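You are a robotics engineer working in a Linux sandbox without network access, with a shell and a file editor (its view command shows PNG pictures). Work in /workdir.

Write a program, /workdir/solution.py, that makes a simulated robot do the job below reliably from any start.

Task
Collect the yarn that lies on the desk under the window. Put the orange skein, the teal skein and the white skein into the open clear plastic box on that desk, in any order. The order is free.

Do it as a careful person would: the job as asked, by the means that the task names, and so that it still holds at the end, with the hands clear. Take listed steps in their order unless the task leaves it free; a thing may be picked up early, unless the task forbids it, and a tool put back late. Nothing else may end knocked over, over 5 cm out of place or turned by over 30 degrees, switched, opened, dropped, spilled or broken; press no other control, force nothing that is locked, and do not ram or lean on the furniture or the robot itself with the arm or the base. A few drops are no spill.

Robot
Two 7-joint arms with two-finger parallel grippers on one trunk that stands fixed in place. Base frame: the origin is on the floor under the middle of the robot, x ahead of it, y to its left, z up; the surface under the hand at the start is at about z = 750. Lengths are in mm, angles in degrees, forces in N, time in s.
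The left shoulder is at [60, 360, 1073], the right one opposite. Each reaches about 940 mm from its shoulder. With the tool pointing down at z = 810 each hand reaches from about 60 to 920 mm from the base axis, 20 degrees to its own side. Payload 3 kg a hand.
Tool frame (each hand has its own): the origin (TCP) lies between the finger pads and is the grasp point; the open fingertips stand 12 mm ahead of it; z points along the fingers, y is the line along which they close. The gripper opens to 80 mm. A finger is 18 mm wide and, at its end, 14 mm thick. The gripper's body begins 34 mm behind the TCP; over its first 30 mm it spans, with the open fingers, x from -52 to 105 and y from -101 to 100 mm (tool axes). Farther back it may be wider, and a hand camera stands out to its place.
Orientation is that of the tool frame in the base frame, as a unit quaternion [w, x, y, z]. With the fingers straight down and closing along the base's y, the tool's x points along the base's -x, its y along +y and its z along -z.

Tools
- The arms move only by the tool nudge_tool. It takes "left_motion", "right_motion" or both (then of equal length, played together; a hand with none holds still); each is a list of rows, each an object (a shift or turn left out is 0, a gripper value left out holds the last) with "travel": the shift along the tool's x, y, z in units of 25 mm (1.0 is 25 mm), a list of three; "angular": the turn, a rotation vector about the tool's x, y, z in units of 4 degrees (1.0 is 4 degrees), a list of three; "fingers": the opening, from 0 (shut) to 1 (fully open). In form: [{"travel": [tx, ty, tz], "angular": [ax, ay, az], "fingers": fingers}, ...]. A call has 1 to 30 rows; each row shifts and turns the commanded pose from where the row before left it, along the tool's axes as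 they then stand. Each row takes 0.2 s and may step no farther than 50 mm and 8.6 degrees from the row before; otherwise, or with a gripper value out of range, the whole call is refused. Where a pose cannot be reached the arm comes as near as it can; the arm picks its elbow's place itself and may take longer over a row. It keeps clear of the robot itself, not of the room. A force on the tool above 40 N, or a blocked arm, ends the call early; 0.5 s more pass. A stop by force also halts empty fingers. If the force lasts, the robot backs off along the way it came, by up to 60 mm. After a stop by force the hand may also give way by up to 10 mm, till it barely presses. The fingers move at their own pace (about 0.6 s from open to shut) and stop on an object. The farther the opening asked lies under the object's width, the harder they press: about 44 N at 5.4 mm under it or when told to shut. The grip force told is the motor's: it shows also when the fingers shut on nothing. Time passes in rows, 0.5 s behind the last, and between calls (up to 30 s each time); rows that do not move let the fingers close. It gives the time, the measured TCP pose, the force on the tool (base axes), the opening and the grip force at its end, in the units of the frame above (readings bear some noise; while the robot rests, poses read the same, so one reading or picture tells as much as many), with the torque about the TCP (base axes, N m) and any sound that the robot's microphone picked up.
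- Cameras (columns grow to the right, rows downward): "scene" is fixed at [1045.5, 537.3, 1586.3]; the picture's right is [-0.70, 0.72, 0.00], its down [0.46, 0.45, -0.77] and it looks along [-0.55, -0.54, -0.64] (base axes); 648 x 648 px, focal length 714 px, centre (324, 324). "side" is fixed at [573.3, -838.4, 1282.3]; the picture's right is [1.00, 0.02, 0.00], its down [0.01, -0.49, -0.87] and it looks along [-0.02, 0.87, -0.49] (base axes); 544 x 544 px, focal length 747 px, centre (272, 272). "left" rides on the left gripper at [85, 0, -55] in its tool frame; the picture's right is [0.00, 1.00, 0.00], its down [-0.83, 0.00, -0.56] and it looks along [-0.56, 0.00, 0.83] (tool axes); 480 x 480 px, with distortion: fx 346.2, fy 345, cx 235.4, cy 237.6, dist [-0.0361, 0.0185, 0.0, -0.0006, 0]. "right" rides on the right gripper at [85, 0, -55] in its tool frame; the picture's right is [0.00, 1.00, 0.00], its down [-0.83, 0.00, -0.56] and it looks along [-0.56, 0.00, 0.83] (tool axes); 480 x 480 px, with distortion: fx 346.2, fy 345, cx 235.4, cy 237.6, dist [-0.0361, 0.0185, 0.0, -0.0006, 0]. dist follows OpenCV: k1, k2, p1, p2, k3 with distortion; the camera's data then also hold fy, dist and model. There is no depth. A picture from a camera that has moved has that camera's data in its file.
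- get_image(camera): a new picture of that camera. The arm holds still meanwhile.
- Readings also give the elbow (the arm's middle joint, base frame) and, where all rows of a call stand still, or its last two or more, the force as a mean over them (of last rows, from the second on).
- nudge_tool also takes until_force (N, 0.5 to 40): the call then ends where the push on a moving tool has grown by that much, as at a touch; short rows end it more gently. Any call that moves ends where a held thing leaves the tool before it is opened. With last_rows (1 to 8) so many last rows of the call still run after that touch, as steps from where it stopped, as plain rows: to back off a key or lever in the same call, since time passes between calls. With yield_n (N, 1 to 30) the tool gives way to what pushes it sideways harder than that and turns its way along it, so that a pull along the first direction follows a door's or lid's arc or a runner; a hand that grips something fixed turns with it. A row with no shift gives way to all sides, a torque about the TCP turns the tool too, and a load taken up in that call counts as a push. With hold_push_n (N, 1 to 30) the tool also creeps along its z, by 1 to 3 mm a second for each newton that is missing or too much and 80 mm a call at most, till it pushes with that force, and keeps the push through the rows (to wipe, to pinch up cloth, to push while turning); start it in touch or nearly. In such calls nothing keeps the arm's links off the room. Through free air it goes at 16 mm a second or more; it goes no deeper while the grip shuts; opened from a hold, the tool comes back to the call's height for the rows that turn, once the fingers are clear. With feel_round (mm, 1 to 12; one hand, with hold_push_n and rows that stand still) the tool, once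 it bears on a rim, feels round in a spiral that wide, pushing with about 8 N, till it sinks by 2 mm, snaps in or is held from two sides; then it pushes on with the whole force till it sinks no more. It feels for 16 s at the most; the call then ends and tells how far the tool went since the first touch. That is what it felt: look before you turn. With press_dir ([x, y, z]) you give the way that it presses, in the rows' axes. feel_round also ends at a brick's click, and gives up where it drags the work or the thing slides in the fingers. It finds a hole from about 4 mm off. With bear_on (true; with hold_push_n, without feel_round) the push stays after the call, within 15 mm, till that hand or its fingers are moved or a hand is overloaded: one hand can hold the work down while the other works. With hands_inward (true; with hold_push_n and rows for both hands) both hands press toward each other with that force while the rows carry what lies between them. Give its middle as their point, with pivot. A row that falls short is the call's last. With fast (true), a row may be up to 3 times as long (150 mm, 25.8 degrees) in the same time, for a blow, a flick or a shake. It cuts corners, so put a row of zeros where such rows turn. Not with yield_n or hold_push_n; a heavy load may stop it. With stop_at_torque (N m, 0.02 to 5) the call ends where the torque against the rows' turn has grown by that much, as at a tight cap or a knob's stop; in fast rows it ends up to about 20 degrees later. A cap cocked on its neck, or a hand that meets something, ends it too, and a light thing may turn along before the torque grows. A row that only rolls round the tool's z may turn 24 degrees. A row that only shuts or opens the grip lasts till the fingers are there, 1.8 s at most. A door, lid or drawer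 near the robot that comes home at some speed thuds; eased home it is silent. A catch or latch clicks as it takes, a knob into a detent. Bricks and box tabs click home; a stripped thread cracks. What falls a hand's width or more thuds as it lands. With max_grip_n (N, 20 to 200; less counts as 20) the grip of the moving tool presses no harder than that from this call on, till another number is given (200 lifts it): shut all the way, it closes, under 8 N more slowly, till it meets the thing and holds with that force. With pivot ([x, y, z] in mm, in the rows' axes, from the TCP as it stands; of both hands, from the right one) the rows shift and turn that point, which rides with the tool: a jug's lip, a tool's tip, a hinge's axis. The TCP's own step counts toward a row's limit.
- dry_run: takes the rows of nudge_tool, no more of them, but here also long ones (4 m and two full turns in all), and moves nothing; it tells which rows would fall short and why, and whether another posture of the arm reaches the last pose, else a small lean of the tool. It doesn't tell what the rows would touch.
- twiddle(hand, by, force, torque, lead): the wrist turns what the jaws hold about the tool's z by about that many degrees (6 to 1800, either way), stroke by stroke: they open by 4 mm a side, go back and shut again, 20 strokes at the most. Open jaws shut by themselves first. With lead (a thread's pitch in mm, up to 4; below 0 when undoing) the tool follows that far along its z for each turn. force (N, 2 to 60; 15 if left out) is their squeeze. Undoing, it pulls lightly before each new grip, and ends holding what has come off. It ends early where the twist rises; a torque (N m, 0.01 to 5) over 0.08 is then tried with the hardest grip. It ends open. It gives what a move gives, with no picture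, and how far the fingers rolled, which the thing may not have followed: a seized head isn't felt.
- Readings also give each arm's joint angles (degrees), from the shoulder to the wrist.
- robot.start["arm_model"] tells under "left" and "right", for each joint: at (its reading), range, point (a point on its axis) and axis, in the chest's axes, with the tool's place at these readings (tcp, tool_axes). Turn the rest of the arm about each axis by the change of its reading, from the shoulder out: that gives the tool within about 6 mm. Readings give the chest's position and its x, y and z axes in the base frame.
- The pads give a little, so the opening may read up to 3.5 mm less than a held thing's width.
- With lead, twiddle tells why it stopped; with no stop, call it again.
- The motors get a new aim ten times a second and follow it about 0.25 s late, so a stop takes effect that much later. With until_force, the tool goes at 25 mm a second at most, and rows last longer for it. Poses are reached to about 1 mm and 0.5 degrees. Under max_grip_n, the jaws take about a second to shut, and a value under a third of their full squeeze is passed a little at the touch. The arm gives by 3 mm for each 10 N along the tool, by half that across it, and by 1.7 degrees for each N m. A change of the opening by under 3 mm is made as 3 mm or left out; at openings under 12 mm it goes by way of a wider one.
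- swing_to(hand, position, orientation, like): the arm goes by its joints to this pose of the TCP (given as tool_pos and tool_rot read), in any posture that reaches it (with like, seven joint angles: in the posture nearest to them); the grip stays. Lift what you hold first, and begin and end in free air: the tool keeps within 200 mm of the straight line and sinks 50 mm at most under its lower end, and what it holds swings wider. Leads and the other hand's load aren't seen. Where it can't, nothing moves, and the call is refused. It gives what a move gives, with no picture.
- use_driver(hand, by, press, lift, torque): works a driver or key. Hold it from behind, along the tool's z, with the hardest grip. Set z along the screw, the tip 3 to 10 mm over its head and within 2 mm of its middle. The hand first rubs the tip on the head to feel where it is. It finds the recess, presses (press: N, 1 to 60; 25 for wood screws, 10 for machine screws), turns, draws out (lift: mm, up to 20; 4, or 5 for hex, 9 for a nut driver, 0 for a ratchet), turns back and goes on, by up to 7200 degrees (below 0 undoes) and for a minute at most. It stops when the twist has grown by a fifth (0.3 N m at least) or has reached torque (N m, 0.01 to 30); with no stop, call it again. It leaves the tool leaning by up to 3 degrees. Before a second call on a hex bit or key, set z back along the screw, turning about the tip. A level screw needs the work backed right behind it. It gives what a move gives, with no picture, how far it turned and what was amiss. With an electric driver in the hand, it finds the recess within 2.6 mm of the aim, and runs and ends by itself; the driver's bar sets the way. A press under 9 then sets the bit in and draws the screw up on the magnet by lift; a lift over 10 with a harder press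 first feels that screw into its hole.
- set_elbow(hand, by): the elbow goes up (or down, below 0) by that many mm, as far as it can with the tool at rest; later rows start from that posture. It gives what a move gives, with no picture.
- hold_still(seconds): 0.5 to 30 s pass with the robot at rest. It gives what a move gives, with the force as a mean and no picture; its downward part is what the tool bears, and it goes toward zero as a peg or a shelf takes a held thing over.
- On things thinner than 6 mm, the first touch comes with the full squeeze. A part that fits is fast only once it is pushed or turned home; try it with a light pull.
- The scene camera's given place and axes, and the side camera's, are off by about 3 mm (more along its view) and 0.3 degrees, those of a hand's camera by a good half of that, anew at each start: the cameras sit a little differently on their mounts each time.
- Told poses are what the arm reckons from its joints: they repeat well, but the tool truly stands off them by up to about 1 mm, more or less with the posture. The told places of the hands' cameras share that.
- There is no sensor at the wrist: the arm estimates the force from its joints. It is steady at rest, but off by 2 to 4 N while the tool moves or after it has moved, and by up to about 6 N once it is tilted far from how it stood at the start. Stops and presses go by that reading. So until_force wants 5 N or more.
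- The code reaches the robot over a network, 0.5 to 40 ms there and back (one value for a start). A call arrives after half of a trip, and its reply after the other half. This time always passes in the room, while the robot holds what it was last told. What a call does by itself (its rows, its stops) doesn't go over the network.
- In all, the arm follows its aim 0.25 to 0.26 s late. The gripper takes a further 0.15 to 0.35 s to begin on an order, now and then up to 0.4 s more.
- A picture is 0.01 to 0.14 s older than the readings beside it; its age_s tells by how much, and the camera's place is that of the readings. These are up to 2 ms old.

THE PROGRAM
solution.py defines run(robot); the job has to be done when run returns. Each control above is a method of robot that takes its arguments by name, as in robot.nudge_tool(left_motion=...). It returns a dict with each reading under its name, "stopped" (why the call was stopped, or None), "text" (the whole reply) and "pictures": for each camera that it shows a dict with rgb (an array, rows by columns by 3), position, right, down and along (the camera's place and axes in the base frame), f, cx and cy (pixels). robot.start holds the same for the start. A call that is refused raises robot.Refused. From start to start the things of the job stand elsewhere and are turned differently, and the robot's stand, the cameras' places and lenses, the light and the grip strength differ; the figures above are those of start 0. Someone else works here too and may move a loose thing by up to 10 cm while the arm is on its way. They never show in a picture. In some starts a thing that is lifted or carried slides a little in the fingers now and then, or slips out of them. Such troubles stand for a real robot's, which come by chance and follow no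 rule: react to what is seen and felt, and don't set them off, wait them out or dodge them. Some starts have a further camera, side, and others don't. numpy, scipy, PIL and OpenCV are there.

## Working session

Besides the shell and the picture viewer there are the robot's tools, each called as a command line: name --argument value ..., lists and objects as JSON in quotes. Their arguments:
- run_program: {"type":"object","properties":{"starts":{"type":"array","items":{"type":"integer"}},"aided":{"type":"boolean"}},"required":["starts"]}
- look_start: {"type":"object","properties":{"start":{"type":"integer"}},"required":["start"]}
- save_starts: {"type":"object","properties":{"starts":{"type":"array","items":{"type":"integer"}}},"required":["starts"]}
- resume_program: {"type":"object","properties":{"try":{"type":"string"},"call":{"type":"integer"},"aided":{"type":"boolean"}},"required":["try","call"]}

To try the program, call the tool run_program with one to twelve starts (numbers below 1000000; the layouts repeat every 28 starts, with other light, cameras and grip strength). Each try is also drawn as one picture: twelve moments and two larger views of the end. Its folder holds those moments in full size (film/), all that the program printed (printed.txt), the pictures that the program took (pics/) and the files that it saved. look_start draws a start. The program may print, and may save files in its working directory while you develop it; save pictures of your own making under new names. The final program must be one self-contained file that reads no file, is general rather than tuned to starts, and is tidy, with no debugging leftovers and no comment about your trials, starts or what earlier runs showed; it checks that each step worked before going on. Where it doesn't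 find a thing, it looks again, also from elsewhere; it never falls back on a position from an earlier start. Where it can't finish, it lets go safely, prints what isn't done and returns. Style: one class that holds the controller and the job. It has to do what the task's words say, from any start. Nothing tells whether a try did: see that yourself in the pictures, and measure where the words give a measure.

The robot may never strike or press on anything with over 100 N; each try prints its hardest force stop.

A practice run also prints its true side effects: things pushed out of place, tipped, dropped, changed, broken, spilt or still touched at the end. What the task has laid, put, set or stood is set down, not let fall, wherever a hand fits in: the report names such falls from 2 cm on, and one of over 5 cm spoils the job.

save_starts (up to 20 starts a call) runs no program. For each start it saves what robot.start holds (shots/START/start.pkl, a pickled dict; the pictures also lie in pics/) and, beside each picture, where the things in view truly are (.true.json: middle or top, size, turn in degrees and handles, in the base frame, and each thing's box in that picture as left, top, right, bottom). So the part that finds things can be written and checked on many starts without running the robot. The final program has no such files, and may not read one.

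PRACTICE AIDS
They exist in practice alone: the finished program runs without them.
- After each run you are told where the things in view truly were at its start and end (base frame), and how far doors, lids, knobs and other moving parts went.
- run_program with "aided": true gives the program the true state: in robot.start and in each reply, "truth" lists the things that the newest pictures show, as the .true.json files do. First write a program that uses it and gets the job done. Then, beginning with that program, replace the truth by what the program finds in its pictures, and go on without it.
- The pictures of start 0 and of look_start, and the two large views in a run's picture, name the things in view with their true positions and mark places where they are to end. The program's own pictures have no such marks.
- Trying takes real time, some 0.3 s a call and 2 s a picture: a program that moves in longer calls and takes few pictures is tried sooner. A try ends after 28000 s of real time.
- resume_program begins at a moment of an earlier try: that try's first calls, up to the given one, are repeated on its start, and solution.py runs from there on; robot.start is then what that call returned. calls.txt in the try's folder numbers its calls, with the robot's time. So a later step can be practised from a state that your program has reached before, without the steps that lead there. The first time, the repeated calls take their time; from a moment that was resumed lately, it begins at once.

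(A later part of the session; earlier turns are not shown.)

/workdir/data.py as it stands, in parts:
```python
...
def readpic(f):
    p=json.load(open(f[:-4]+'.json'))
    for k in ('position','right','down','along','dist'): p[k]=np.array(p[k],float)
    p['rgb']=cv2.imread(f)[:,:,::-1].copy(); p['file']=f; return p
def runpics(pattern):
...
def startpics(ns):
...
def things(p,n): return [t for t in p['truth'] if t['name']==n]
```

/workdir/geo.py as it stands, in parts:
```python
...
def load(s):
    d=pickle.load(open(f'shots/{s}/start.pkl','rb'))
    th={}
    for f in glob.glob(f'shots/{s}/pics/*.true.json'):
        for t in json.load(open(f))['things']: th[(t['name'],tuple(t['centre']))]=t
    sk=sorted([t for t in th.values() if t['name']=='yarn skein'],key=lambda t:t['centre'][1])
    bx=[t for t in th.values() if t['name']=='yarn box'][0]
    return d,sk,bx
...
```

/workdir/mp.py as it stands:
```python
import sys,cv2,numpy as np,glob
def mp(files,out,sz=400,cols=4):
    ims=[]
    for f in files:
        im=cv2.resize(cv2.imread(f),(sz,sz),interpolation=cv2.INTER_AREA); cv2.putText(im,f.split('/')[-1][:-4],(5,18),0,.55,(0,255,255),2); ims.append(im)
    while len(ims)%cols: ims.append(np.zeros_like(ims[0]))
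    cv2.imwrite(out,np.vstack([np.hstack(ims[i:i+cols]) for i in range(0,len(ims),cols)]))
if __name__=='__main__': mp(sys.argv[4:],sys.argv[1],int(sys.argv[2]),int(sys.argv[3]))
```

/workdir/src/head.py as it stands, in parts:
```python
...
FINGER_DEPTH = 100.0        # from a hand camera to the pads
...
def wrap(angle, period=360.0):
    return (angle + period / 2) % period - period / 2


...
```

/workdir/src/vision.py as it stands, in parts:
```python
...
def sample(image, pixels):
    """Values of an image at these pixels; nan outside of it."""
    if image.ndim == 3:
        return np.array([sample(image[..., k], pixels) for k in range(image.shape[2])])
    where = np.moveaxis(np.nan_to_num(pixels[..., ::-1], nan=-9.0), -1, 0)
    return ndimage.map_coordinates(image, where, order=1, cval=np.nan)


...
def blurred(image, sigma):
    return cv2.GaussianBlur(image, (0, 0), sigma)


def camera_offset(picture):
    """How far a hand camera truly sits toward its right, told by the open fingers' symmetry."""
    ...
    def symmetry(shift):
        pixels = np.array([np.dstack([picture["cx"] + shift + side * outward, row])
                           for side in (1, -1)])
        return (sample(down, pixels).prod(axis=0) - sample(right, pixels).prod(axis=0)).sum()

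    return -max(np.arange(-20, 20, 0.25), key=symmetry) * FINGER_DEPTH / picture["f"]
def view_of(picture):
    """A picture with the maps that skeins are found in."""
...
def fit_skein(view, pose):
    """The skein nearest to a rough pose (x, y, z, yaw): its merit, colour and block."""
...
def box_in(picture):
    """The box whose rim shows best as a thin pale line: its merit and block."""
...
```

```bash
cd /workdir && sed -n '104,146p;175,192p' runs/016_start6/log.txt | cut -c1-200; cd runs/016_start6/pics; python ../../../mp.py ../../../v/a.png 480 3 060_left.png 064_left.png 128_left.png 132_left.png 178_right.png 183_right.png
```

```text
>> shift ((left,teal,B(680.5,-90.0,788,1.7),0,0))
88 t=175.9 shift/pick/approach/rest/travel/move right [440, -400, 1220] F=[0, 2, 1] w=79.9/0.1 
89 t=179.8 shift/pick/approach/travel/move left [683, -88, 998] F=[0, 1, 0] w=79.9/0.0 
90 t=180.6 shift/pick/approach/travel/move left [680, -90, 1000] F=[-1, 1, 0] w=79.9/0.1 
92 pic left shift/pick/aim/look cpu=21.1
>> aim (left,teal,B(681.5,-92.5,788,2.2),0,0)
93 t=182.4 shift/pick/move left [682, -93, 1000] F=[-1, 0, 0] w=79.9/0.0 
94 t=189.0 shift/pick/lower/move left [682, -93, 897] F=[0, 0, 1] w=79.9/0.1 
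95 t=190.3 shift/pick/lower/move left [682, -93, 884] F=[-1, 0, 1] w=79.9/0.1 
97 pic left shift/pick/aim/look cpu=21.2
>> aim (left,teal,B(681.0,-92.3,788,2.2),0,0)
98 t=192.2 shift/pick/move left [681, -92, 884] F=[-2, 1, 0] w=79.9/0.1 
99 t=197.8 shift/pick/lower/move left [681, -92, 799] F=[-1, 1, 2] w=79.9/0.1 
100 t=201.1 shift/pick left [680, -92, 800] F=[-1, 2, 5] w=41.8/26.8 
      T [('box', [642, 299, 830], -91, 0), ('ske', [681, -92, 788], -178, 0), ('ske', [700, -250, 787], 0, 0), ('ske', [746, 282, 791], -91, 0)]
101 t=203.6 shift/pick/rise/move left [680, -92, 1065] F=[-1, 0, -1] w=42.8/21.8 
      T [('box', [642, 299, 830], -91, 0), ('ske', [681, -92, 1031], -178, 0), ('ske', [700, -250, 787], 0, 0), ('ske', [746, 282, 791], -91, 0)]
>> set_down ((left,teal,B(606.4,286.3,792,-90.9),0,0))
102 t=207.4 shift/_set_down/look_from/travel/move left [556, 313, 1159] F=[-1, -2, -1] w=41.8/25.7 
      T [('box', [642, 299, 830], -91, 0), ('ske', [557, 313, 1119], 180, 0), ('ske', [700, -250, 787], 0, 0), ('ske', [746, 282, 791], -91, 0)]
      T [('box', [642, 299, 830], -91, 0), ('ske', [558, 313, 1119], -180, 0), ('ske', [700, -250, 787], 0, 0), ('ske', [746, 282, 791], -91, 0)]
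104 pic left shift/_set_down/look_from/look cpu=21.4
   box 0.67 B(642.0,300.0,830,88.9)
105 t=212.0 shift/_set_down/travel/move left [606, 286, 1065] F=[-2, 1, 0] w=41.8/25.8 
      T [('box', [642, 299, 830], -91, 0), ('ske', [606, 285, 1025], 89, 0), ('ske', [700, -250, 787], 0, 0), ('ske', [746, 282, 791], -91, 0)]
      T [('box', [642, 299, 830], -91, 0), ('ske', [606, 285, 1024], 89, 0), ('ske', [700, -250, 787], 0, 0), ('ske', [746, 282, 791], -91, 0)]
107 pic left shift/_set_down/look cpu=21.8
   box 0.28 B(669.0,-17.4,830,80.9)
108 t=220.0 shift/_set_down/set_down/lower/move left [606, 286, 959] F=[0, 1, 0] w=41.8/25.7 
      T [('box', [642, 299, 830], -91, 0), ('ske', [606, 285, 919], 89, 0), ('ske', [700, -250, 787], 0, 0), ('ske', [746, 282, 791], -91, 0)]
109 t=226.5 shift/_set_down/set_down/lower/move left [606, 286, 855] F=[0, 1, 1] w=41.8/26.2 
      T [('box', [642, 299, 830], -91, 0), ('ske', [606, 285, 815], 89, 0), ('ske', [700, -250, 787], 0, 0), ('ske', [746, 282, 791], -91, 0)]
110 t=228.9 shift/_set_down/set_down/lower/move left [606, 286, 832] F=[0, 1, 2] w=41.8/25.6 stopped in row 9 (left hand): the force on the tool changed by as much as was asked; the commanded pose now
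      T [('box', [642, 299, 830], -91, 0), ('ske', [606, 285, 792], 89, 0), ('ske', [700, -250, 787], 0, 0), ('ske', [746, 282, 791], -91, 0)]
111 t=230.0 shift/_set_down/set_down/lower/move left [606, 286, 832] F=[1, 1, 1] w=41.8/26.1 stopped in row 3 (left hand): the force on the tool changed by as much as was asked; the commanded pose now
112 t=231.3 shift/_set_down/set_down/set_fingers left [606, 286, 832] F=[1, 1, 1] w=79.9/0.0 
      T [('box', [642, 299, 830], -91, 0), ('ske', [606, 285, 791], 89, 0), ('ske', [700, -250, 787], 0, 0), ('ske', [746, 282, 791], -91, 0)]
113 t=233.2 shift/_set_down/set_down/rise/move left [605, 287, 1000] F=[0, 2, -2] w=79.9/0.0 
115 t=236.5 survey/look_from/travel/move right [456, -256, 1220] F=[0, 0, -2] w=79.9/0.0 
117 pic right survey/look_from/look cpu=22.2
118 t=240.8 survey/look_from/travel/move left [466, 104, 1221] F=[0, 0, 0] w=79.9/0.0 
120 pic left survey/look_from/look cpu=22.2
121 t=244.3 survey/locate_box/look_from/travel/move left [558, 313, 1159] F=[-1, -2, 1] w=79.9/0.2 
>> shift ((right,white,B(700.5,-250.5,788,-0.2),0,0))
144 t=300.1 shift/pick/approach/rest/travel/move left [460, 400, 1220] F=[1, 0, -1] w=79.9/0.0 
145 t=303.1 shift/pick/approach/travel/move right [701, -250, 1001] F=[0, 1, 0] w=79.9/0.0 
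147 pic right shift/pick/aim/look cpu=32.5
>> aim (right,white,B(701.0,-246.5,788,0.0),0,0)
148 t=305.0 shift/pick/move right [701, -247, 999] F=[2, 0, -1] w=79.9/0.1 
149 t=311.5 shift/pick/lower/move right [701, -247, 897] F=[1, 1, -1] w=79.9/0.2 
150 t=312.8 shift/pick/lower/move right [701, -247, 883] F=[0, 1, 0] w=79.9/0.0 
152 pic right shift/pick/aim/look cpu=32.6
>> aim (right,white,B(701.3,-246.0,788,0.2),0,0)
153 t=314.7 shift/pick/move right [702, -246, 883] F=[0, 0, 0] w=79.9/0.0 
154 t=319.1 shift/pick/lower/move right [702, -244, 833] F=[0, 1, 1] w=79.9/0.0 stopped in row 19 (right hand): the force on the tool changed by as much as was asked; the commanded pose now 
      T [('box', [642, 299, 830], -91, 0), ('ske', [535, 287, 791], 89, 0), ('ske', [700, -250, 786], 0, 0), ('ske', [747, 282, 791], -91, 0)]
155 t=320.0 shift/pick/lower/move right [702, -246, 832] F=[0, 2, -2] w=79.9/0.0 stopped in row 2 (right hand): the force on the tool changed by as much as was asked; the commanded pose now l
      T [('box', [642, 299, 830], -91, 0), ('ske', [535, 287, 791], 89, 0), ('ske', [701, -249, 787], 0, 0), ('ske', [747, 282, 791], -91, 0)]
157 t=323.4 free_hands/rise/move right [700, -246, 1000] F=[0, 1, 0] w=79.9/0.0 
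158 t=326.4 survey/look_from/travel/move right [472, -290, 1219] F=[1, 0, -1] w=79.9/0.0 
160 pic right survey/look_from/look cpu=32.7
```

View /workdir/v/a.png

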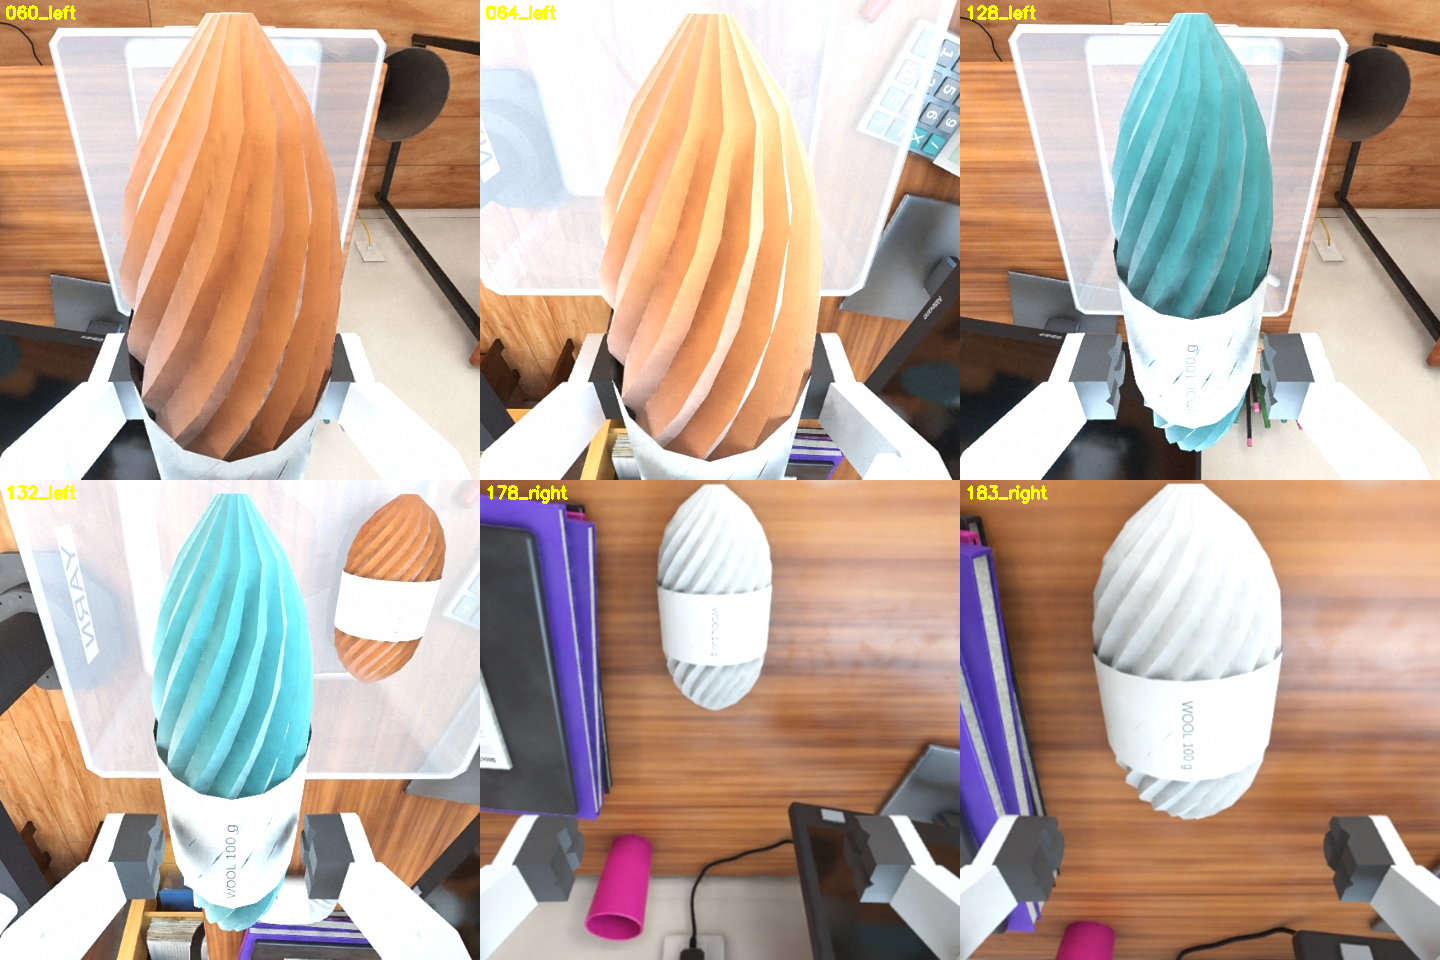

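```bash
cd /workdir && cat > t1.py <<'E'
import sys,numpy as np,glob
from data import *
ns={}; exec(open('src/head.py').read()+open('src/vision.py').read(),ns); globals().update(ns)
for d in sorted(glob.glob('runs/01[56]*')):
    off={c:camera_offset(readpic(f'{d}/pics/000_{c}.png')) for c in ('left','right')}
    print(d,{k:round(v,1) for k,v in off.items()})
    for p in runpics(d):
        if 'aim' not in p['chain']: continue
        ts=things(p,'yarn skein'); tcp=p['position']+0
        tip=p['position']+p['along']*150
        t=min(ts,key=lambda t:np.hypot(*(np.array(t['centre'])-tip)[:2]))
        m,c,b=fit_skein(view_of(p),np.array([*t['centre'][:2],787.5,t['yaw']]))
        e=(np.array(b[:3])-t['centre'])
        print('   ',p['cam'],int(p['position'][2]),c,f"m={m:.2f} raw lateral err {e@p['right']:.1f} corrected {e@p['right']+off[p['cam']]:.1f}  this-pic offset {camera_offset(p):.1f}")
E
OMP_NUM_THREADS=1 python t1.py
```

```text
runs/015_start12 {'left': np.float64(0.9), 'right': np.float64(5.3)}
    left 1054 teal m=0.76 raw lateral err -0.3 corrected 0.6  this-pic offset 1.0
    left 939 teal m=0.68 raw lateral err -0.2 corrected 0.7  this-pic offset 0.9
    right 1054 white m=0.67 raw lateral err -0.7 corrected 4.6  this-pic offset 0.3
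    right 939 white m=0.58 raw lateral err -0.4 corrected 4.9  this-pic offset 0.4
    left 1054 white m=0.72 raw lateral err 0.2 corrected 1.1  this-pic offset 0.9
    left 937 white m=0.60 raw lateral err 0.5 corrected 1.4  this-pic offset 0.9
    left 1055 orange m=0.74 raw lateral err -0.3 corrected 0.6  this-pic offset 0.9
    left 939 orange m=0.66 raw lateral err -0.6 corrected 0.3  this-pic offset 0.9
runs/015_start14 {'left': np.float64(-2.2), 'right': np.float64(5.1)}
    left 1054 orange m=0.72 raw lateral err 3.1 corrected 0.9  this-pic offset -2.4
    left 939 orange m=0.62 raw lateral err 3.6 corrected 1.3  this-pic offset -2.2
    left 1054 teal m=0.81 raw lateral err 3.1 corrected 0.9  this-pic offset -2.3
    left 939 teal m=0.73 raw lateral err 3.0 corrected 0.7  this-pic offset -2.2
    right 1055 orange m=0.73 raw lateral err -0.9 corrected 4.2  this-pic offset 0.1
    right 935 orange m=0.65 raw lateral err -0.5 corrected 4.6  this-pic offset 0.1
    left 1054 orange m=0.76 raw lateral err 2.5 corrected 0.3  this-pic offset -2.4
    left 938 orange m=0.67 raw lateral err 2.5 corrected 0.3  this-pic offset -2.2
    right 1054 white m=0.65 raw lateral err -1.1 corrected 3.9  this-pic offset 0.1
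    right 940 white m=0.48 raw lateral err -0.9 corrected 4.1  this-pic offset 0.1
    left 1054 white m=0.58 raw lateral err 2.4 corrected 0.2  this-pic offset -2.3
    left 939 white m=0.58 raw lateral err 2.6 corrected 0.4  this-pic offset -2.2
runs/015_start6 {'left': np.float64(1.1), 'right': np.float64(5.4)}
    left 1054 teal m=0.82 raw lateral err -0.5 corrected 0.6  this-pic offset 1.1
    left 938 teal m=0.76 raw lateral err -0.7 corrected 0.4  this-pic offset 1.0
    left 1053 orange m=0.77 raw lateral err -0.8 corrected 0.3  this-pic offset 1.2
    left 939 orange m=0.69 raw lateral err -0.4 corrected 0.7  this-pic offset 1.1
    left 1054 teal m=0.68 raw lateral err 0.8 corrected 1.9  this-pic offset 1.2
    left 939 teal m=0.62 raw lateral err 0.8 corrected 1.9  this-pic offset 1.2
runs/015_start9 {'left': np.float64(0.7), 'right': np.float64(0.4)}
    left 1054 teal m=0.80 raw lateral err -1.1 corrected -0.4  this-pic offset 0.7
    left 937 teal m=0.68 raw lateral err -0.9 corrected -0.2  this-pic offset 0.7
    left 1054 orange m=0.80 raw lateral err -0.9 corrected -0.2  this-pic offset 0.9
    left 936 orange m=0.68 raw lateral err -1.0 corrected -0.3  this-pic offset 0.7
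    left 1054 orange m=0.73 raw lateral err -0.8 corrected -0.1  this-pic offset 0.8
    left 938 orange m=0.68 raw lateral err -0.7 corrected 0.1  this-pic offset 0.7
    right 1054 white m=0.67 raw lateral err -0.7 corrected -0.3  this-pic offset 0.4
    right 940 white m=0.59 raw lateral err -0.8 corrected -0.4  this-pic offset 0.4
    left 1053 white m=0.68 raw lateral err -1.0 corrected -0.3  this-pic offset 0.7
    left 939 white m=0.51 raw lateral err -0.8 corrected -0.1  this-pic offset 0.7
runs/016_start10 {'left': np.float64(-1.7), 'right': np.float64(-0.5)}
    left 1054 orange m=0.71 raw lateral err 3.3 corrected 1.6  this-pic offset -1.7
    left 938 orange m=0.65 raw lateral err 2.9 corrected 1.3  this-pic offset -1.7
    left 1055 teal m=0.75 raw lateral err 3.1 corrected 1.4  this-pic offset -1.7
    left 939 teal m=0.67 raw lateral err 3.2 corrected 1.6  this-pic offset -1.7
    right 1053 white m=0.71 raw lateral err -1.4 corrected -2.0  this-pic offset -0.4
    right 939 white m=0.60 raw lateral err -1.0 corrected -1.6  this-pic offset -0.4
    left 1055 white m=0.69 raw lateral err 3.0 corrected 1.3  this-pic offset -1.7
    left 938 white m=0.60 raw lateral err 2.7 corrected 1.0  this-pic offset -1.7
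runs/016_start6 {'left': np.float64(1.1), 'right': np.float64(5.4)}
    left 1054 teal m=0.82 raw lateral err -0.5 corrected 0.6  this-pic offset 1.1
    left 939 teal m=0.67 raw lateral err -0.8 corrected 0.3  this-pic offset 1.0
    left 1053 orange m=0.76 raw lateral err -0.6 corrected 0.5  this-pic offset 1.2
    left 939 orange m=0.70 raw lateral err -0.4 corrected 0.7  this-pic offset 1.1
    left 1055 teal m=0.81 raw lateral err -0.5 corrected 0.6  this-pic offset 1.1
    left 939 teal m=0.69 raw lateral err -0.2 corrected 0.9  this-pic offset 1.1
    right 1055 white m=0.67 raw lateral err -1.7 corrected 3.7  this-pic offset 0.6
    right 938 white m=0.57 raw lateral err -1.5 corrected 3.9  this-pic offset 0.6
    right 1055 white m=0.68 raw lateral err -1.8 corrected 3.6  this-pic offset 0.6
    right 938 white m=0.60 raw lateral err -1.5 corrected 3.9  this-pic offset 0.6
    right 1055 white m=0.68 raw lateral err -2.0 corrected 3.4  this-pic offset 0.6
    right 938 white m=0.57 raw lateral err -2.0 corrected 3.4  this-pic offset 0.6
    left 1054 white m=0.52 raw lateral err -0.0 corrected 1.1  this-pic offset 1.0
    left 936 white m=0.55 raw lateral err 0.2 corrected 1.3  this-pic offset 1.0
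```

```bash
cd /workdir && python mp.py v/a.png 400 3 runs/016_start6/pics/000_right.png runs/015_start12/pics/000_right.png runs/015_start14/pics/000_right.png && cat > t2.py <<'E'
import sys,numpy as np,glob
from data import *
ns={}; exec(open('src/head.py').read()+open('src/vision.py').read(),ns); globals().update(ns)
for d in sorted(glob.glob('runs/01[56]*')):
  for c in ('left','right'):
    print(d[5:],c,[round(camera_offset(readpic(f)),1) for f in sorted(glob.glob(f'{d}/pics/*_{c}.png'))][:26])
print([round(camera_offset(p),1) for p in startpics(range(40))])
E
OMP_NUM_THREADS=1 python t2.py | sed 's/np.float64(\([-0-9.]*\))/\1/g'
```

```text
015_start12 left [0.9, 0.9, 0.9, 0.9, 1.0, 0.9, 0.9, 0.9, 0.9, 0.9, 0.9, 0.9, 0.9, 0.9, 0.9, 0.9, 0.9, 0.9, 0.9, 0.9, 0.9, 0.9, 0.9, 0.9, 0.9, 0.9]
015_start12 right [5.3, 5.6, 5.6, 5.6, 5.5, 0.3, 0.4, 5.3, 5.6, 5.5, 5.6, 5.4]
015_start14 left [-2.2, -2.2, -2.3, -2.3, -2.4, -2.2, -2.2, -2.3, -2.3, -2.2, -2.3, -2.3, -2.2, -2.3, -2.2, -2.3, -2.4, -2.2, -2.2, -2.3, -2.2, -2.3, -2.2, -2.3, -2.3, -2.2]
015_start14 right [5.1, -0.0, 0.1, -0.0, -0.0, 0.1, 0.1, -0.0, -0.0, -0.1, 0.1, 0.1, -0.1, -0.0]
015_start6 left [1.1, 1.1, 1.2, 1.2, 1.1, 1.0, 1.1, 1.2, 1.2, 1.1, 1.1, 1.2, 1.1, 1.2, 1.2, 1.2, -0.9, 4.0, -4.2, 0.2, 3.9, 1.0, 1.2, 1.2, 1.2, 1.2]
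015_start6 right [5.4, 5.5, 0.6, 5.6, 5.5, 5.5, 5.5, 5.5, 5.6, 5.5, 5.4, 5.5, 5.5, 5.5, 5.5, 5.4, 5.6, 5.4, 5.4, 5.5, 5.5, 5.5, 5.5, 5.4, 5.5, 5.5]
015_start9 left [0.7, 0.7, 0.8, 0.8, 0.7, 0.7, 0.7, 0.8, 0.7, 0.7, 0.9, 0.7, 0.7, 0.8, 0.8, 0.7, 0.7, 0.8, 0.7, 0.8, 0.7, 0.8, 0.7, 0.7, 0.7, 0.7]
015_start9 right [0.4, 0.4, 0.4, 0.4, 0.4, 0.4, 0.4, 0.4, 0.4, 0.4, 0.4]
016_start10 left [-1.7, -1.7, -1.7, -1.7, -1.7, -1.7, -1.9, -1.9, -1.7, -1.7, -1.7, -1.7, -1.7, -1.7, -1.8, -1.9, -1.7, -1.7, -1.7, -1.7, -1.7, -1.7, -1.7, -1.7, -1.9, -1.9]
016_start10 right [-0.5, -0.5, -0.5, -0.5, -0.5, -0.5, -0.4, -0.4, -0.5, -0.5]
016_start6 left [1.1, 1.1, 1.2, 1.2, 1.1, 1.0, 1.2, 1.2, 1.2, 1.1, 1.2, 1.2, 1.2, 1.2, 1.1, 1.2, 1.1, 1.1, 1.2, 1.1, 1.2, 1.2, 1.2, 1.2, 1.0, 1.2]
016_start6 right [5.4, 5.6, 0.6, 5.4, 5.6, 5.6, 5.6, 0.6, 0.6, 5.5, 0.6, 0.6, 5.6, 0.6, 0.6, 5.6, 5.6]
[1.2, 0.9, 3.2, 5.8, -0.8, 1.9, 1.0, 3.2, 0.1, 0.9, 0.4, 1.2, 1.1, 5.4, -0.1, -0.2, -1.1, 5.3, 0.7, 0.4, -1.7, -0.5, 1.5, 0.6, 0.9, 5.3, 0.1, -1.0, -2.2, 5.1, -1.9, -1.3, -0.3, -0.6, -1.1, 4.2, 0.4, -1.0, -0.1, 1.0, -0.8, 0.1, -1.3, -0.4, -0.2, 1.5, 0.7, 0.4, -0.7, -1.0, -0.4, -1.4, 1.3, 5.3, -1.6, -1.2, -1.4, -1.0, 0.7, 1.3, 2.1, 5.2, -2.1, -0.4, -1.9, 3.4, 0.4, 0.1, -1.3, 2.4, 1.2, -0.5, 0.1, 1.9, -0.4, 0.1, 2.5, -1.0, 1.3, 2.1]
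```

View /workdir/v/a.png

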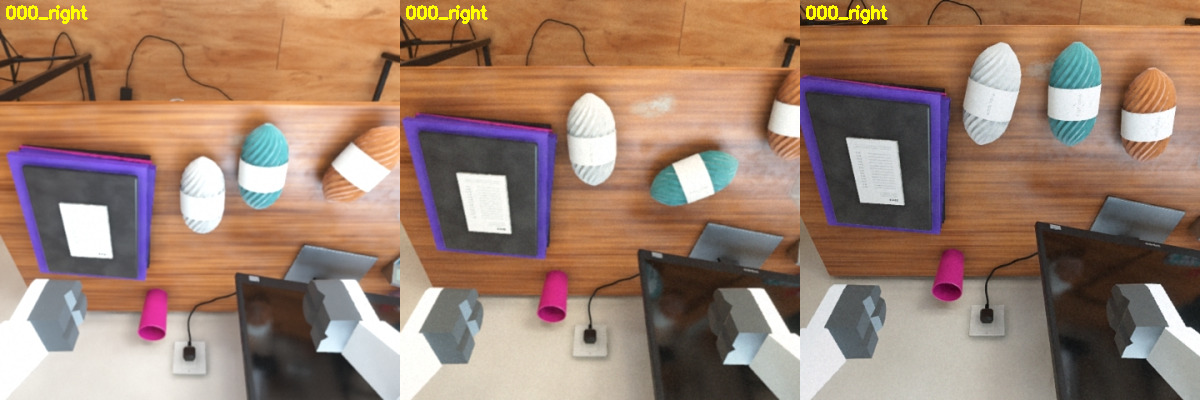

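```bash
cd /workdir && cat > t2.py <<'E'
import sys,numpy as np,glob
from data import *
ns={}; exec(open('src/head.py').read()+open('src/vision.py').read(),ns); globals().update(ns)
def co(picture,mode):
    g=np.array(np.gradient(blurred(picture["rgb"].mean(axis=2), 1.0)))
    if mode==0: down,right=np.tanh(g/8)
    else: down,right=g/np.hypot(np.hypot(*g),mode)
    outward, row = np.meshgrid(np.arange(120, 205), np.arange(335, 425))
    def symmetry(shift):
        pixels = np.array([np.dstack([picture["cx"] + shift + side * outward, row]) for side in (1, -1)])
        return ((sample(down, pixels).prod(axis=0) - sample(right, pixels).prod(axis=0))**2).sum()
    return -max(np.arange(-20, 20, 0.25), key=symmetry) * FINGER_DEPTH / picture["f"]
for mode in (0,4,8):
  print('mode',mode)
  for d in sorted(glob.glob('runs/01[56]*')):
   for c in ('right',):
    print(d[5:],c,[round(co(readpic(f),mode),1) for f in sorted(glob.glob(f'{d}/pics/*_{c}.png'))][:12])
  print([round(co(p,mode),1) for p in startpics(range(40))])
E
OMP_NUM_THREADS=1 python t2.py | sed 's/np.float64(\([-0-9.]*\))/\1/g'
```

```text
mode 0
015_start12 right [0.4, 0.4, 0.4, 0.4, 0.4, 0.4, 0.4, 0.4, 0.4, 0.4, 0.4, 0.4]
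015_start14 right [0.1, 0.1, 0.1, 0.1, 0.1, 0.1, 0.1, 0.1, 0.1, 0.1, 0.1, 0.1]
015_start6 right [0.6, 0.6, 0.6, 0.6, 0.6, 0.6, 0.6, 0.6, 0.6, 0.6, 0.6, 0.6]
015_start9 right [0.4, 0.4, 0.4, 0.4, 0.4, 0.4, 0.4, 0.4, 0.4, 0.4, 0.4]
016_start10 right [-0.4, -0.4, -0.4, -0.4, -0.4, -0.4, -0.4, -0.4, -0.4, -0.4]
016_start6 right [0.6, 0.6, 0.6, 0.6, 0.6, 0.6, 0.6, 0.6, 0.6, 0.6, 0.6, 0.6]
[1.2, 1.0, 3.0, 0.9, -0.8, 1.9, 1.0, -1.7, 0.1, 0.9, 0.4, 1.2, 1.0, 0.6, -0.1, -0.2, -1.0, 0.4, 0.7, 0.4, -1.7, -0.4, 1.5, 0.6, 0.9, 0.4, 0.1, -1.0, -2.2, 0.1, -1.9, -1.1, -0.2, -0.4, -1.1, -0.6, 0.4, -1.0, -0.1, 1.0, -0.8, 0.4, -1.3, -0.2, -0.2, 1.5, 0.7, 0.4, -0.7, -0.8, -0.4, -1.4, 1.3, 0.4, -1.6, -1.1, -1.6, -1.0, 0.7, 1.3, 1.9, 0.4, -2.1, -0.4, -1.9, -1.3, 0.4, 0.1, -1.3, 2.4, 1.2, -0.4, 0.1, 1.9, -0.4, 0.1, 2.5, -1.0, 1.3, 2.1]
mode 4
015_start12 right [0.4, 0.4, 0.4, 0.4, 0.4, 0.4, 0.4, 0.4, 0.4, 0.4, 0.4, 0.4]
015_start14 right [0.1, 0.1, 0.1, 0.1, 0.1, 0.1, 0.1, 0.1, 0.1, 0.1, 0.1, 0.1]
015_start6 right [0.6, 0.6, 0.6, 0.6, 0.6, 0.6, 0.6, 0.6, 0.6, 0.6, 0.6, 0.6]
015_start9 right [0.4, 0.4, 0.4, 0.4, 0.4, 0.4, 0.4, 0.4, 0.4, 0.4, 0.4]
016_start10 right [-0.4, -0.4, -0.4, -0.4, -0.4, -0.4, -0.4, -0.4, -0.4, -0.4]
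016_start6 right [0.6, 0.6, 0.6, 0.6, 0.6, 0.6, 0.6, 0.6, 0.6, 0.6, 0.6, 0.6]
[1.0, 1.0, 3.0, 0.9, -0.8, 1.9, 0.9, -1.6, 0.1, 0.9, 0.4, 1.2, 1.0, 0.6, -0.1, -0.1, -1.0, 0.4, 0.7, 0.4, -1.7, -0.4, 1.5, 0.6, 0.9, 0.4, 0.1, -1.0, -2.2, 0.1, -1.9, -1.1, -0.2, -0.4, -1.1, -0.5, 0.4, -1.0, -0.1, 1.0, -0.8, 0.4, -1.3, -0.2, -0.2, 1.5, 0.7, 0.4, -0.7, -0.8, -0.4, -1.4, 1.3, 0.4, -1.6, -1.1, -1.6, -0.8, 0.7, 1.3, 1.9, 0.4, -1.9, -0.4, -1.9, -1.3, 0.4, 0.1, -1.3, 2.4, 1.0, -0.4, 0.1, 1.9, -0.4, 0.1, 2.5, -1.0, 1.3, 2.1]
mode 8
015_start12 right [0.4, 0.4, 0.4, 0.4, 0.4, 0.4, 0.4, 0.4, 0.4, 0.4, 0.4, 0.4]
015_start14 right [0.1, 0.1, 0.1, 0.1, 0.1, 0.1, 0.1, 0.1, 0.1, 0.1, 0.1, 0.1]
015_start6 right [0.6, 0.6, 0.6, 0.6, 0.6, 0.6, 0.6, 0.6, 0.6, 0.6, 0.6, 0.6]
015_start9 right [0.4, 0.4, 0.4, 0.4, 0.4, 0.4, 0.4, 0.4, 0.4, 0.4, 0.4]
016_start10 right [-0.4, -0.4, -0.4, -0.4, -0.4, -0.4, -0.4, -0.4, -0.4, -0.4]
016_start6 right [0.6, 0.6, 0.6, 0.6, 0.6, 0.6, 0.6, 0.6, 0.6, 0.6, 0.6, 0.6]
[1.0, 1.0, 3.0, 0.9, -0.8, 1.9, 0.9, -1.7, 0.1, 0.9, 0.4, 1.2, 1.0, 0.6, -0.1, -0.2, -1.0, 0.4, 0.7, 0.4, -1.7, -0.4, 1.5, 0.6, 0.9, 0.4, 0.1, -1.0, -2.2, 0.1, -1.9, -1.1, -0.2, -0.4, -1.1, -0.5, 0.4, -1.0, -0.1, 1.0, -0.8, 0.4, -1.3, -0.2, -0.2, 1.5, 0.7, 0.4, -0.7, -0.8, -0.4, -1.4, 1.3, 0.4, -1.6, -1.1, -1.6, -0.8, 0.7, 1.3, 1.9, 0.4, -1.9, -0.4, -1.9, -1.3, 0.4, 0.1, -1.3, 2.4, 1.0, -0.4, 0.1, 1.9, -0.4, 0.1, 2.5, -1.0, 1.3, 2.1]
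```

```bash
cd /workdir && python - <<'E'
v=open('src/vision.py').read()
v=v.replace('''        return (sample(down, pixels).prod(axis=0) - sample(right, pixels).prod(axis=0)).sum()
''','''        match = sample(down, pixels).prod(axis=0) - sample(right, pixels).prod(axis=0)
        return (match ** 2).sum()
''')
open('src/vision.py','w').write(v)
E
cat > t3.py <<'E'
import sys,numpy as np,glob,pickle,json
from data import *
ns={}; exec(open('src/head.py').read()+open('src/vision.py').read(),ns); globals().update(ns)
out=[]
for n in range(40):
    d=pickle.load(open(f'shots/{n}/start.pkl','rb')); p=dict(d['pictures']['scene'])
    if n==0: print(p.keys())
    p.setdefault('dist',np.zeros(5)); p.setdefault('fy',p['f'])
    t=[t for f in glob.glob(f'shots/{n}/pics/*.true.json') for t in json.load(open(f))['things'] if t['name']=='yarn box'][0]
    m,b=box_in(p)
    out.append(f"{n}: {np.round(p['position']).astype(int).tolist()} m={m:.2f} e={b.x-t['centre'][0]:.0f},{b.y-t['centre'][1]:.0f},{wrap(b.yaw-t['yaw'],180):.0f}")
for i in range(0,40,2): print(out[i].ljust(55),out[i+1])
E
OMP_NUM_THREADS=1 python t3.py; python mp.py v/a.png 380 4 $(for n in 0 1 2 3 6 9 13 21; do echo shots/$n/pics/000_scene.png; done)
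```

```text
dict_keys(['position', 'right', 'down', 'along', 'f', 'cx', 'cy', 'age_s', 'rgb'])
0: [1046, 537, 1586] m=0.94 e=5,1,-0                    1: [412, -618, 1468] m=0.63 e=-4,0,1
2: [997, 507, 1692] m=0.92 e=1,0,0                      3: [738, -498, 1667] m=0.94 e=-7,7,0
4: [761, 613, 1650] m=0.96 e=4,-3,0                     5: [761, 847, 1938] m=0.94 e=-5,1,0
6: [295, 723, 1554] m=0.89 e=-1,-6,0                    7: [961, -560, 1495] m=0.86 e=-2,2,0
8: [290, 824, 1458] m=0.79 e=6,1,0                      9: [77, 635, 1504] m=0.83 e=0,3,-0
10: [922, 632, 1670] m=0.95 e=-1,5,-0                   11: [758, 662, 1719] m=0.94 e=-3,-2,-0
12: [937, -653, 1932] m=0.93 e=-2,-5,0                  13: [957, -523, 1588] m=0.88 e=-8,-6,-0
14: [988, 524, 1639] m=0.95 e=-2,-2,-0                  15: [111, 723, 1482] m=0.91 e=1,1,0
16: [710, 841, 1452] m=0.91 e=-1,-2,1                   17: [990, 462, 1723] m=0.98 e=5,-1,-0
18: [816, 698, 1550] m=0.91 e=-2,-0,-0                  19: [969, 593, 1600] m=0.92 e=-4,-4,-0
20: [292, 750, 1481] m=0.88 e=-4,1,0                    21: [882, -487, 1618] m=0.90 e=0,4,0
22: [917, 538, 1746] m=0.98 e=3,0,1                     23: [972, -731, 1826] m=0.86 e=3,7,0
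24: [960, -496, 1551] m=0.87 e=2,5,-0                   25: [1021, 382, 1788] m=0.96 e=-3,1,0
26: [243, 656, 1630] m=0.77 e=-4,0,1                    27: [346, 738, 1548] m=0.88 e=-1,4,0
28: [998, -790, 1866] m=0.87 e=-1,-9,-0                 29: [289, -592, 1443] m=0.82 e=-8,2,1
30: [60, -966, 1622] m=0.80 e=-10,4,-0                  31: [446, -619, 1543] m=0.54 e=4,-2,-0
32: [1002, 831, 1848] m=0.97 e=4,1,0                    33: [933, -1018, 1607] m=0.77 e=-1,12,1
34: [167, 633, 1570] m=0.44 e=31,-658,83                35: [872, 780, 1558] m=0.89 e=1,-2,0
36: [1030, 598, 1614] m=0.96 e=-2,0,-0                  37: [717, -674, 1581] m=0.79 e=-5,11,0
38: [165, 778, 1480] m=0.83 e=-0,-5,-0                  39: [-8, 878, 1762] m=0.90 e=-3,-0,-0
```

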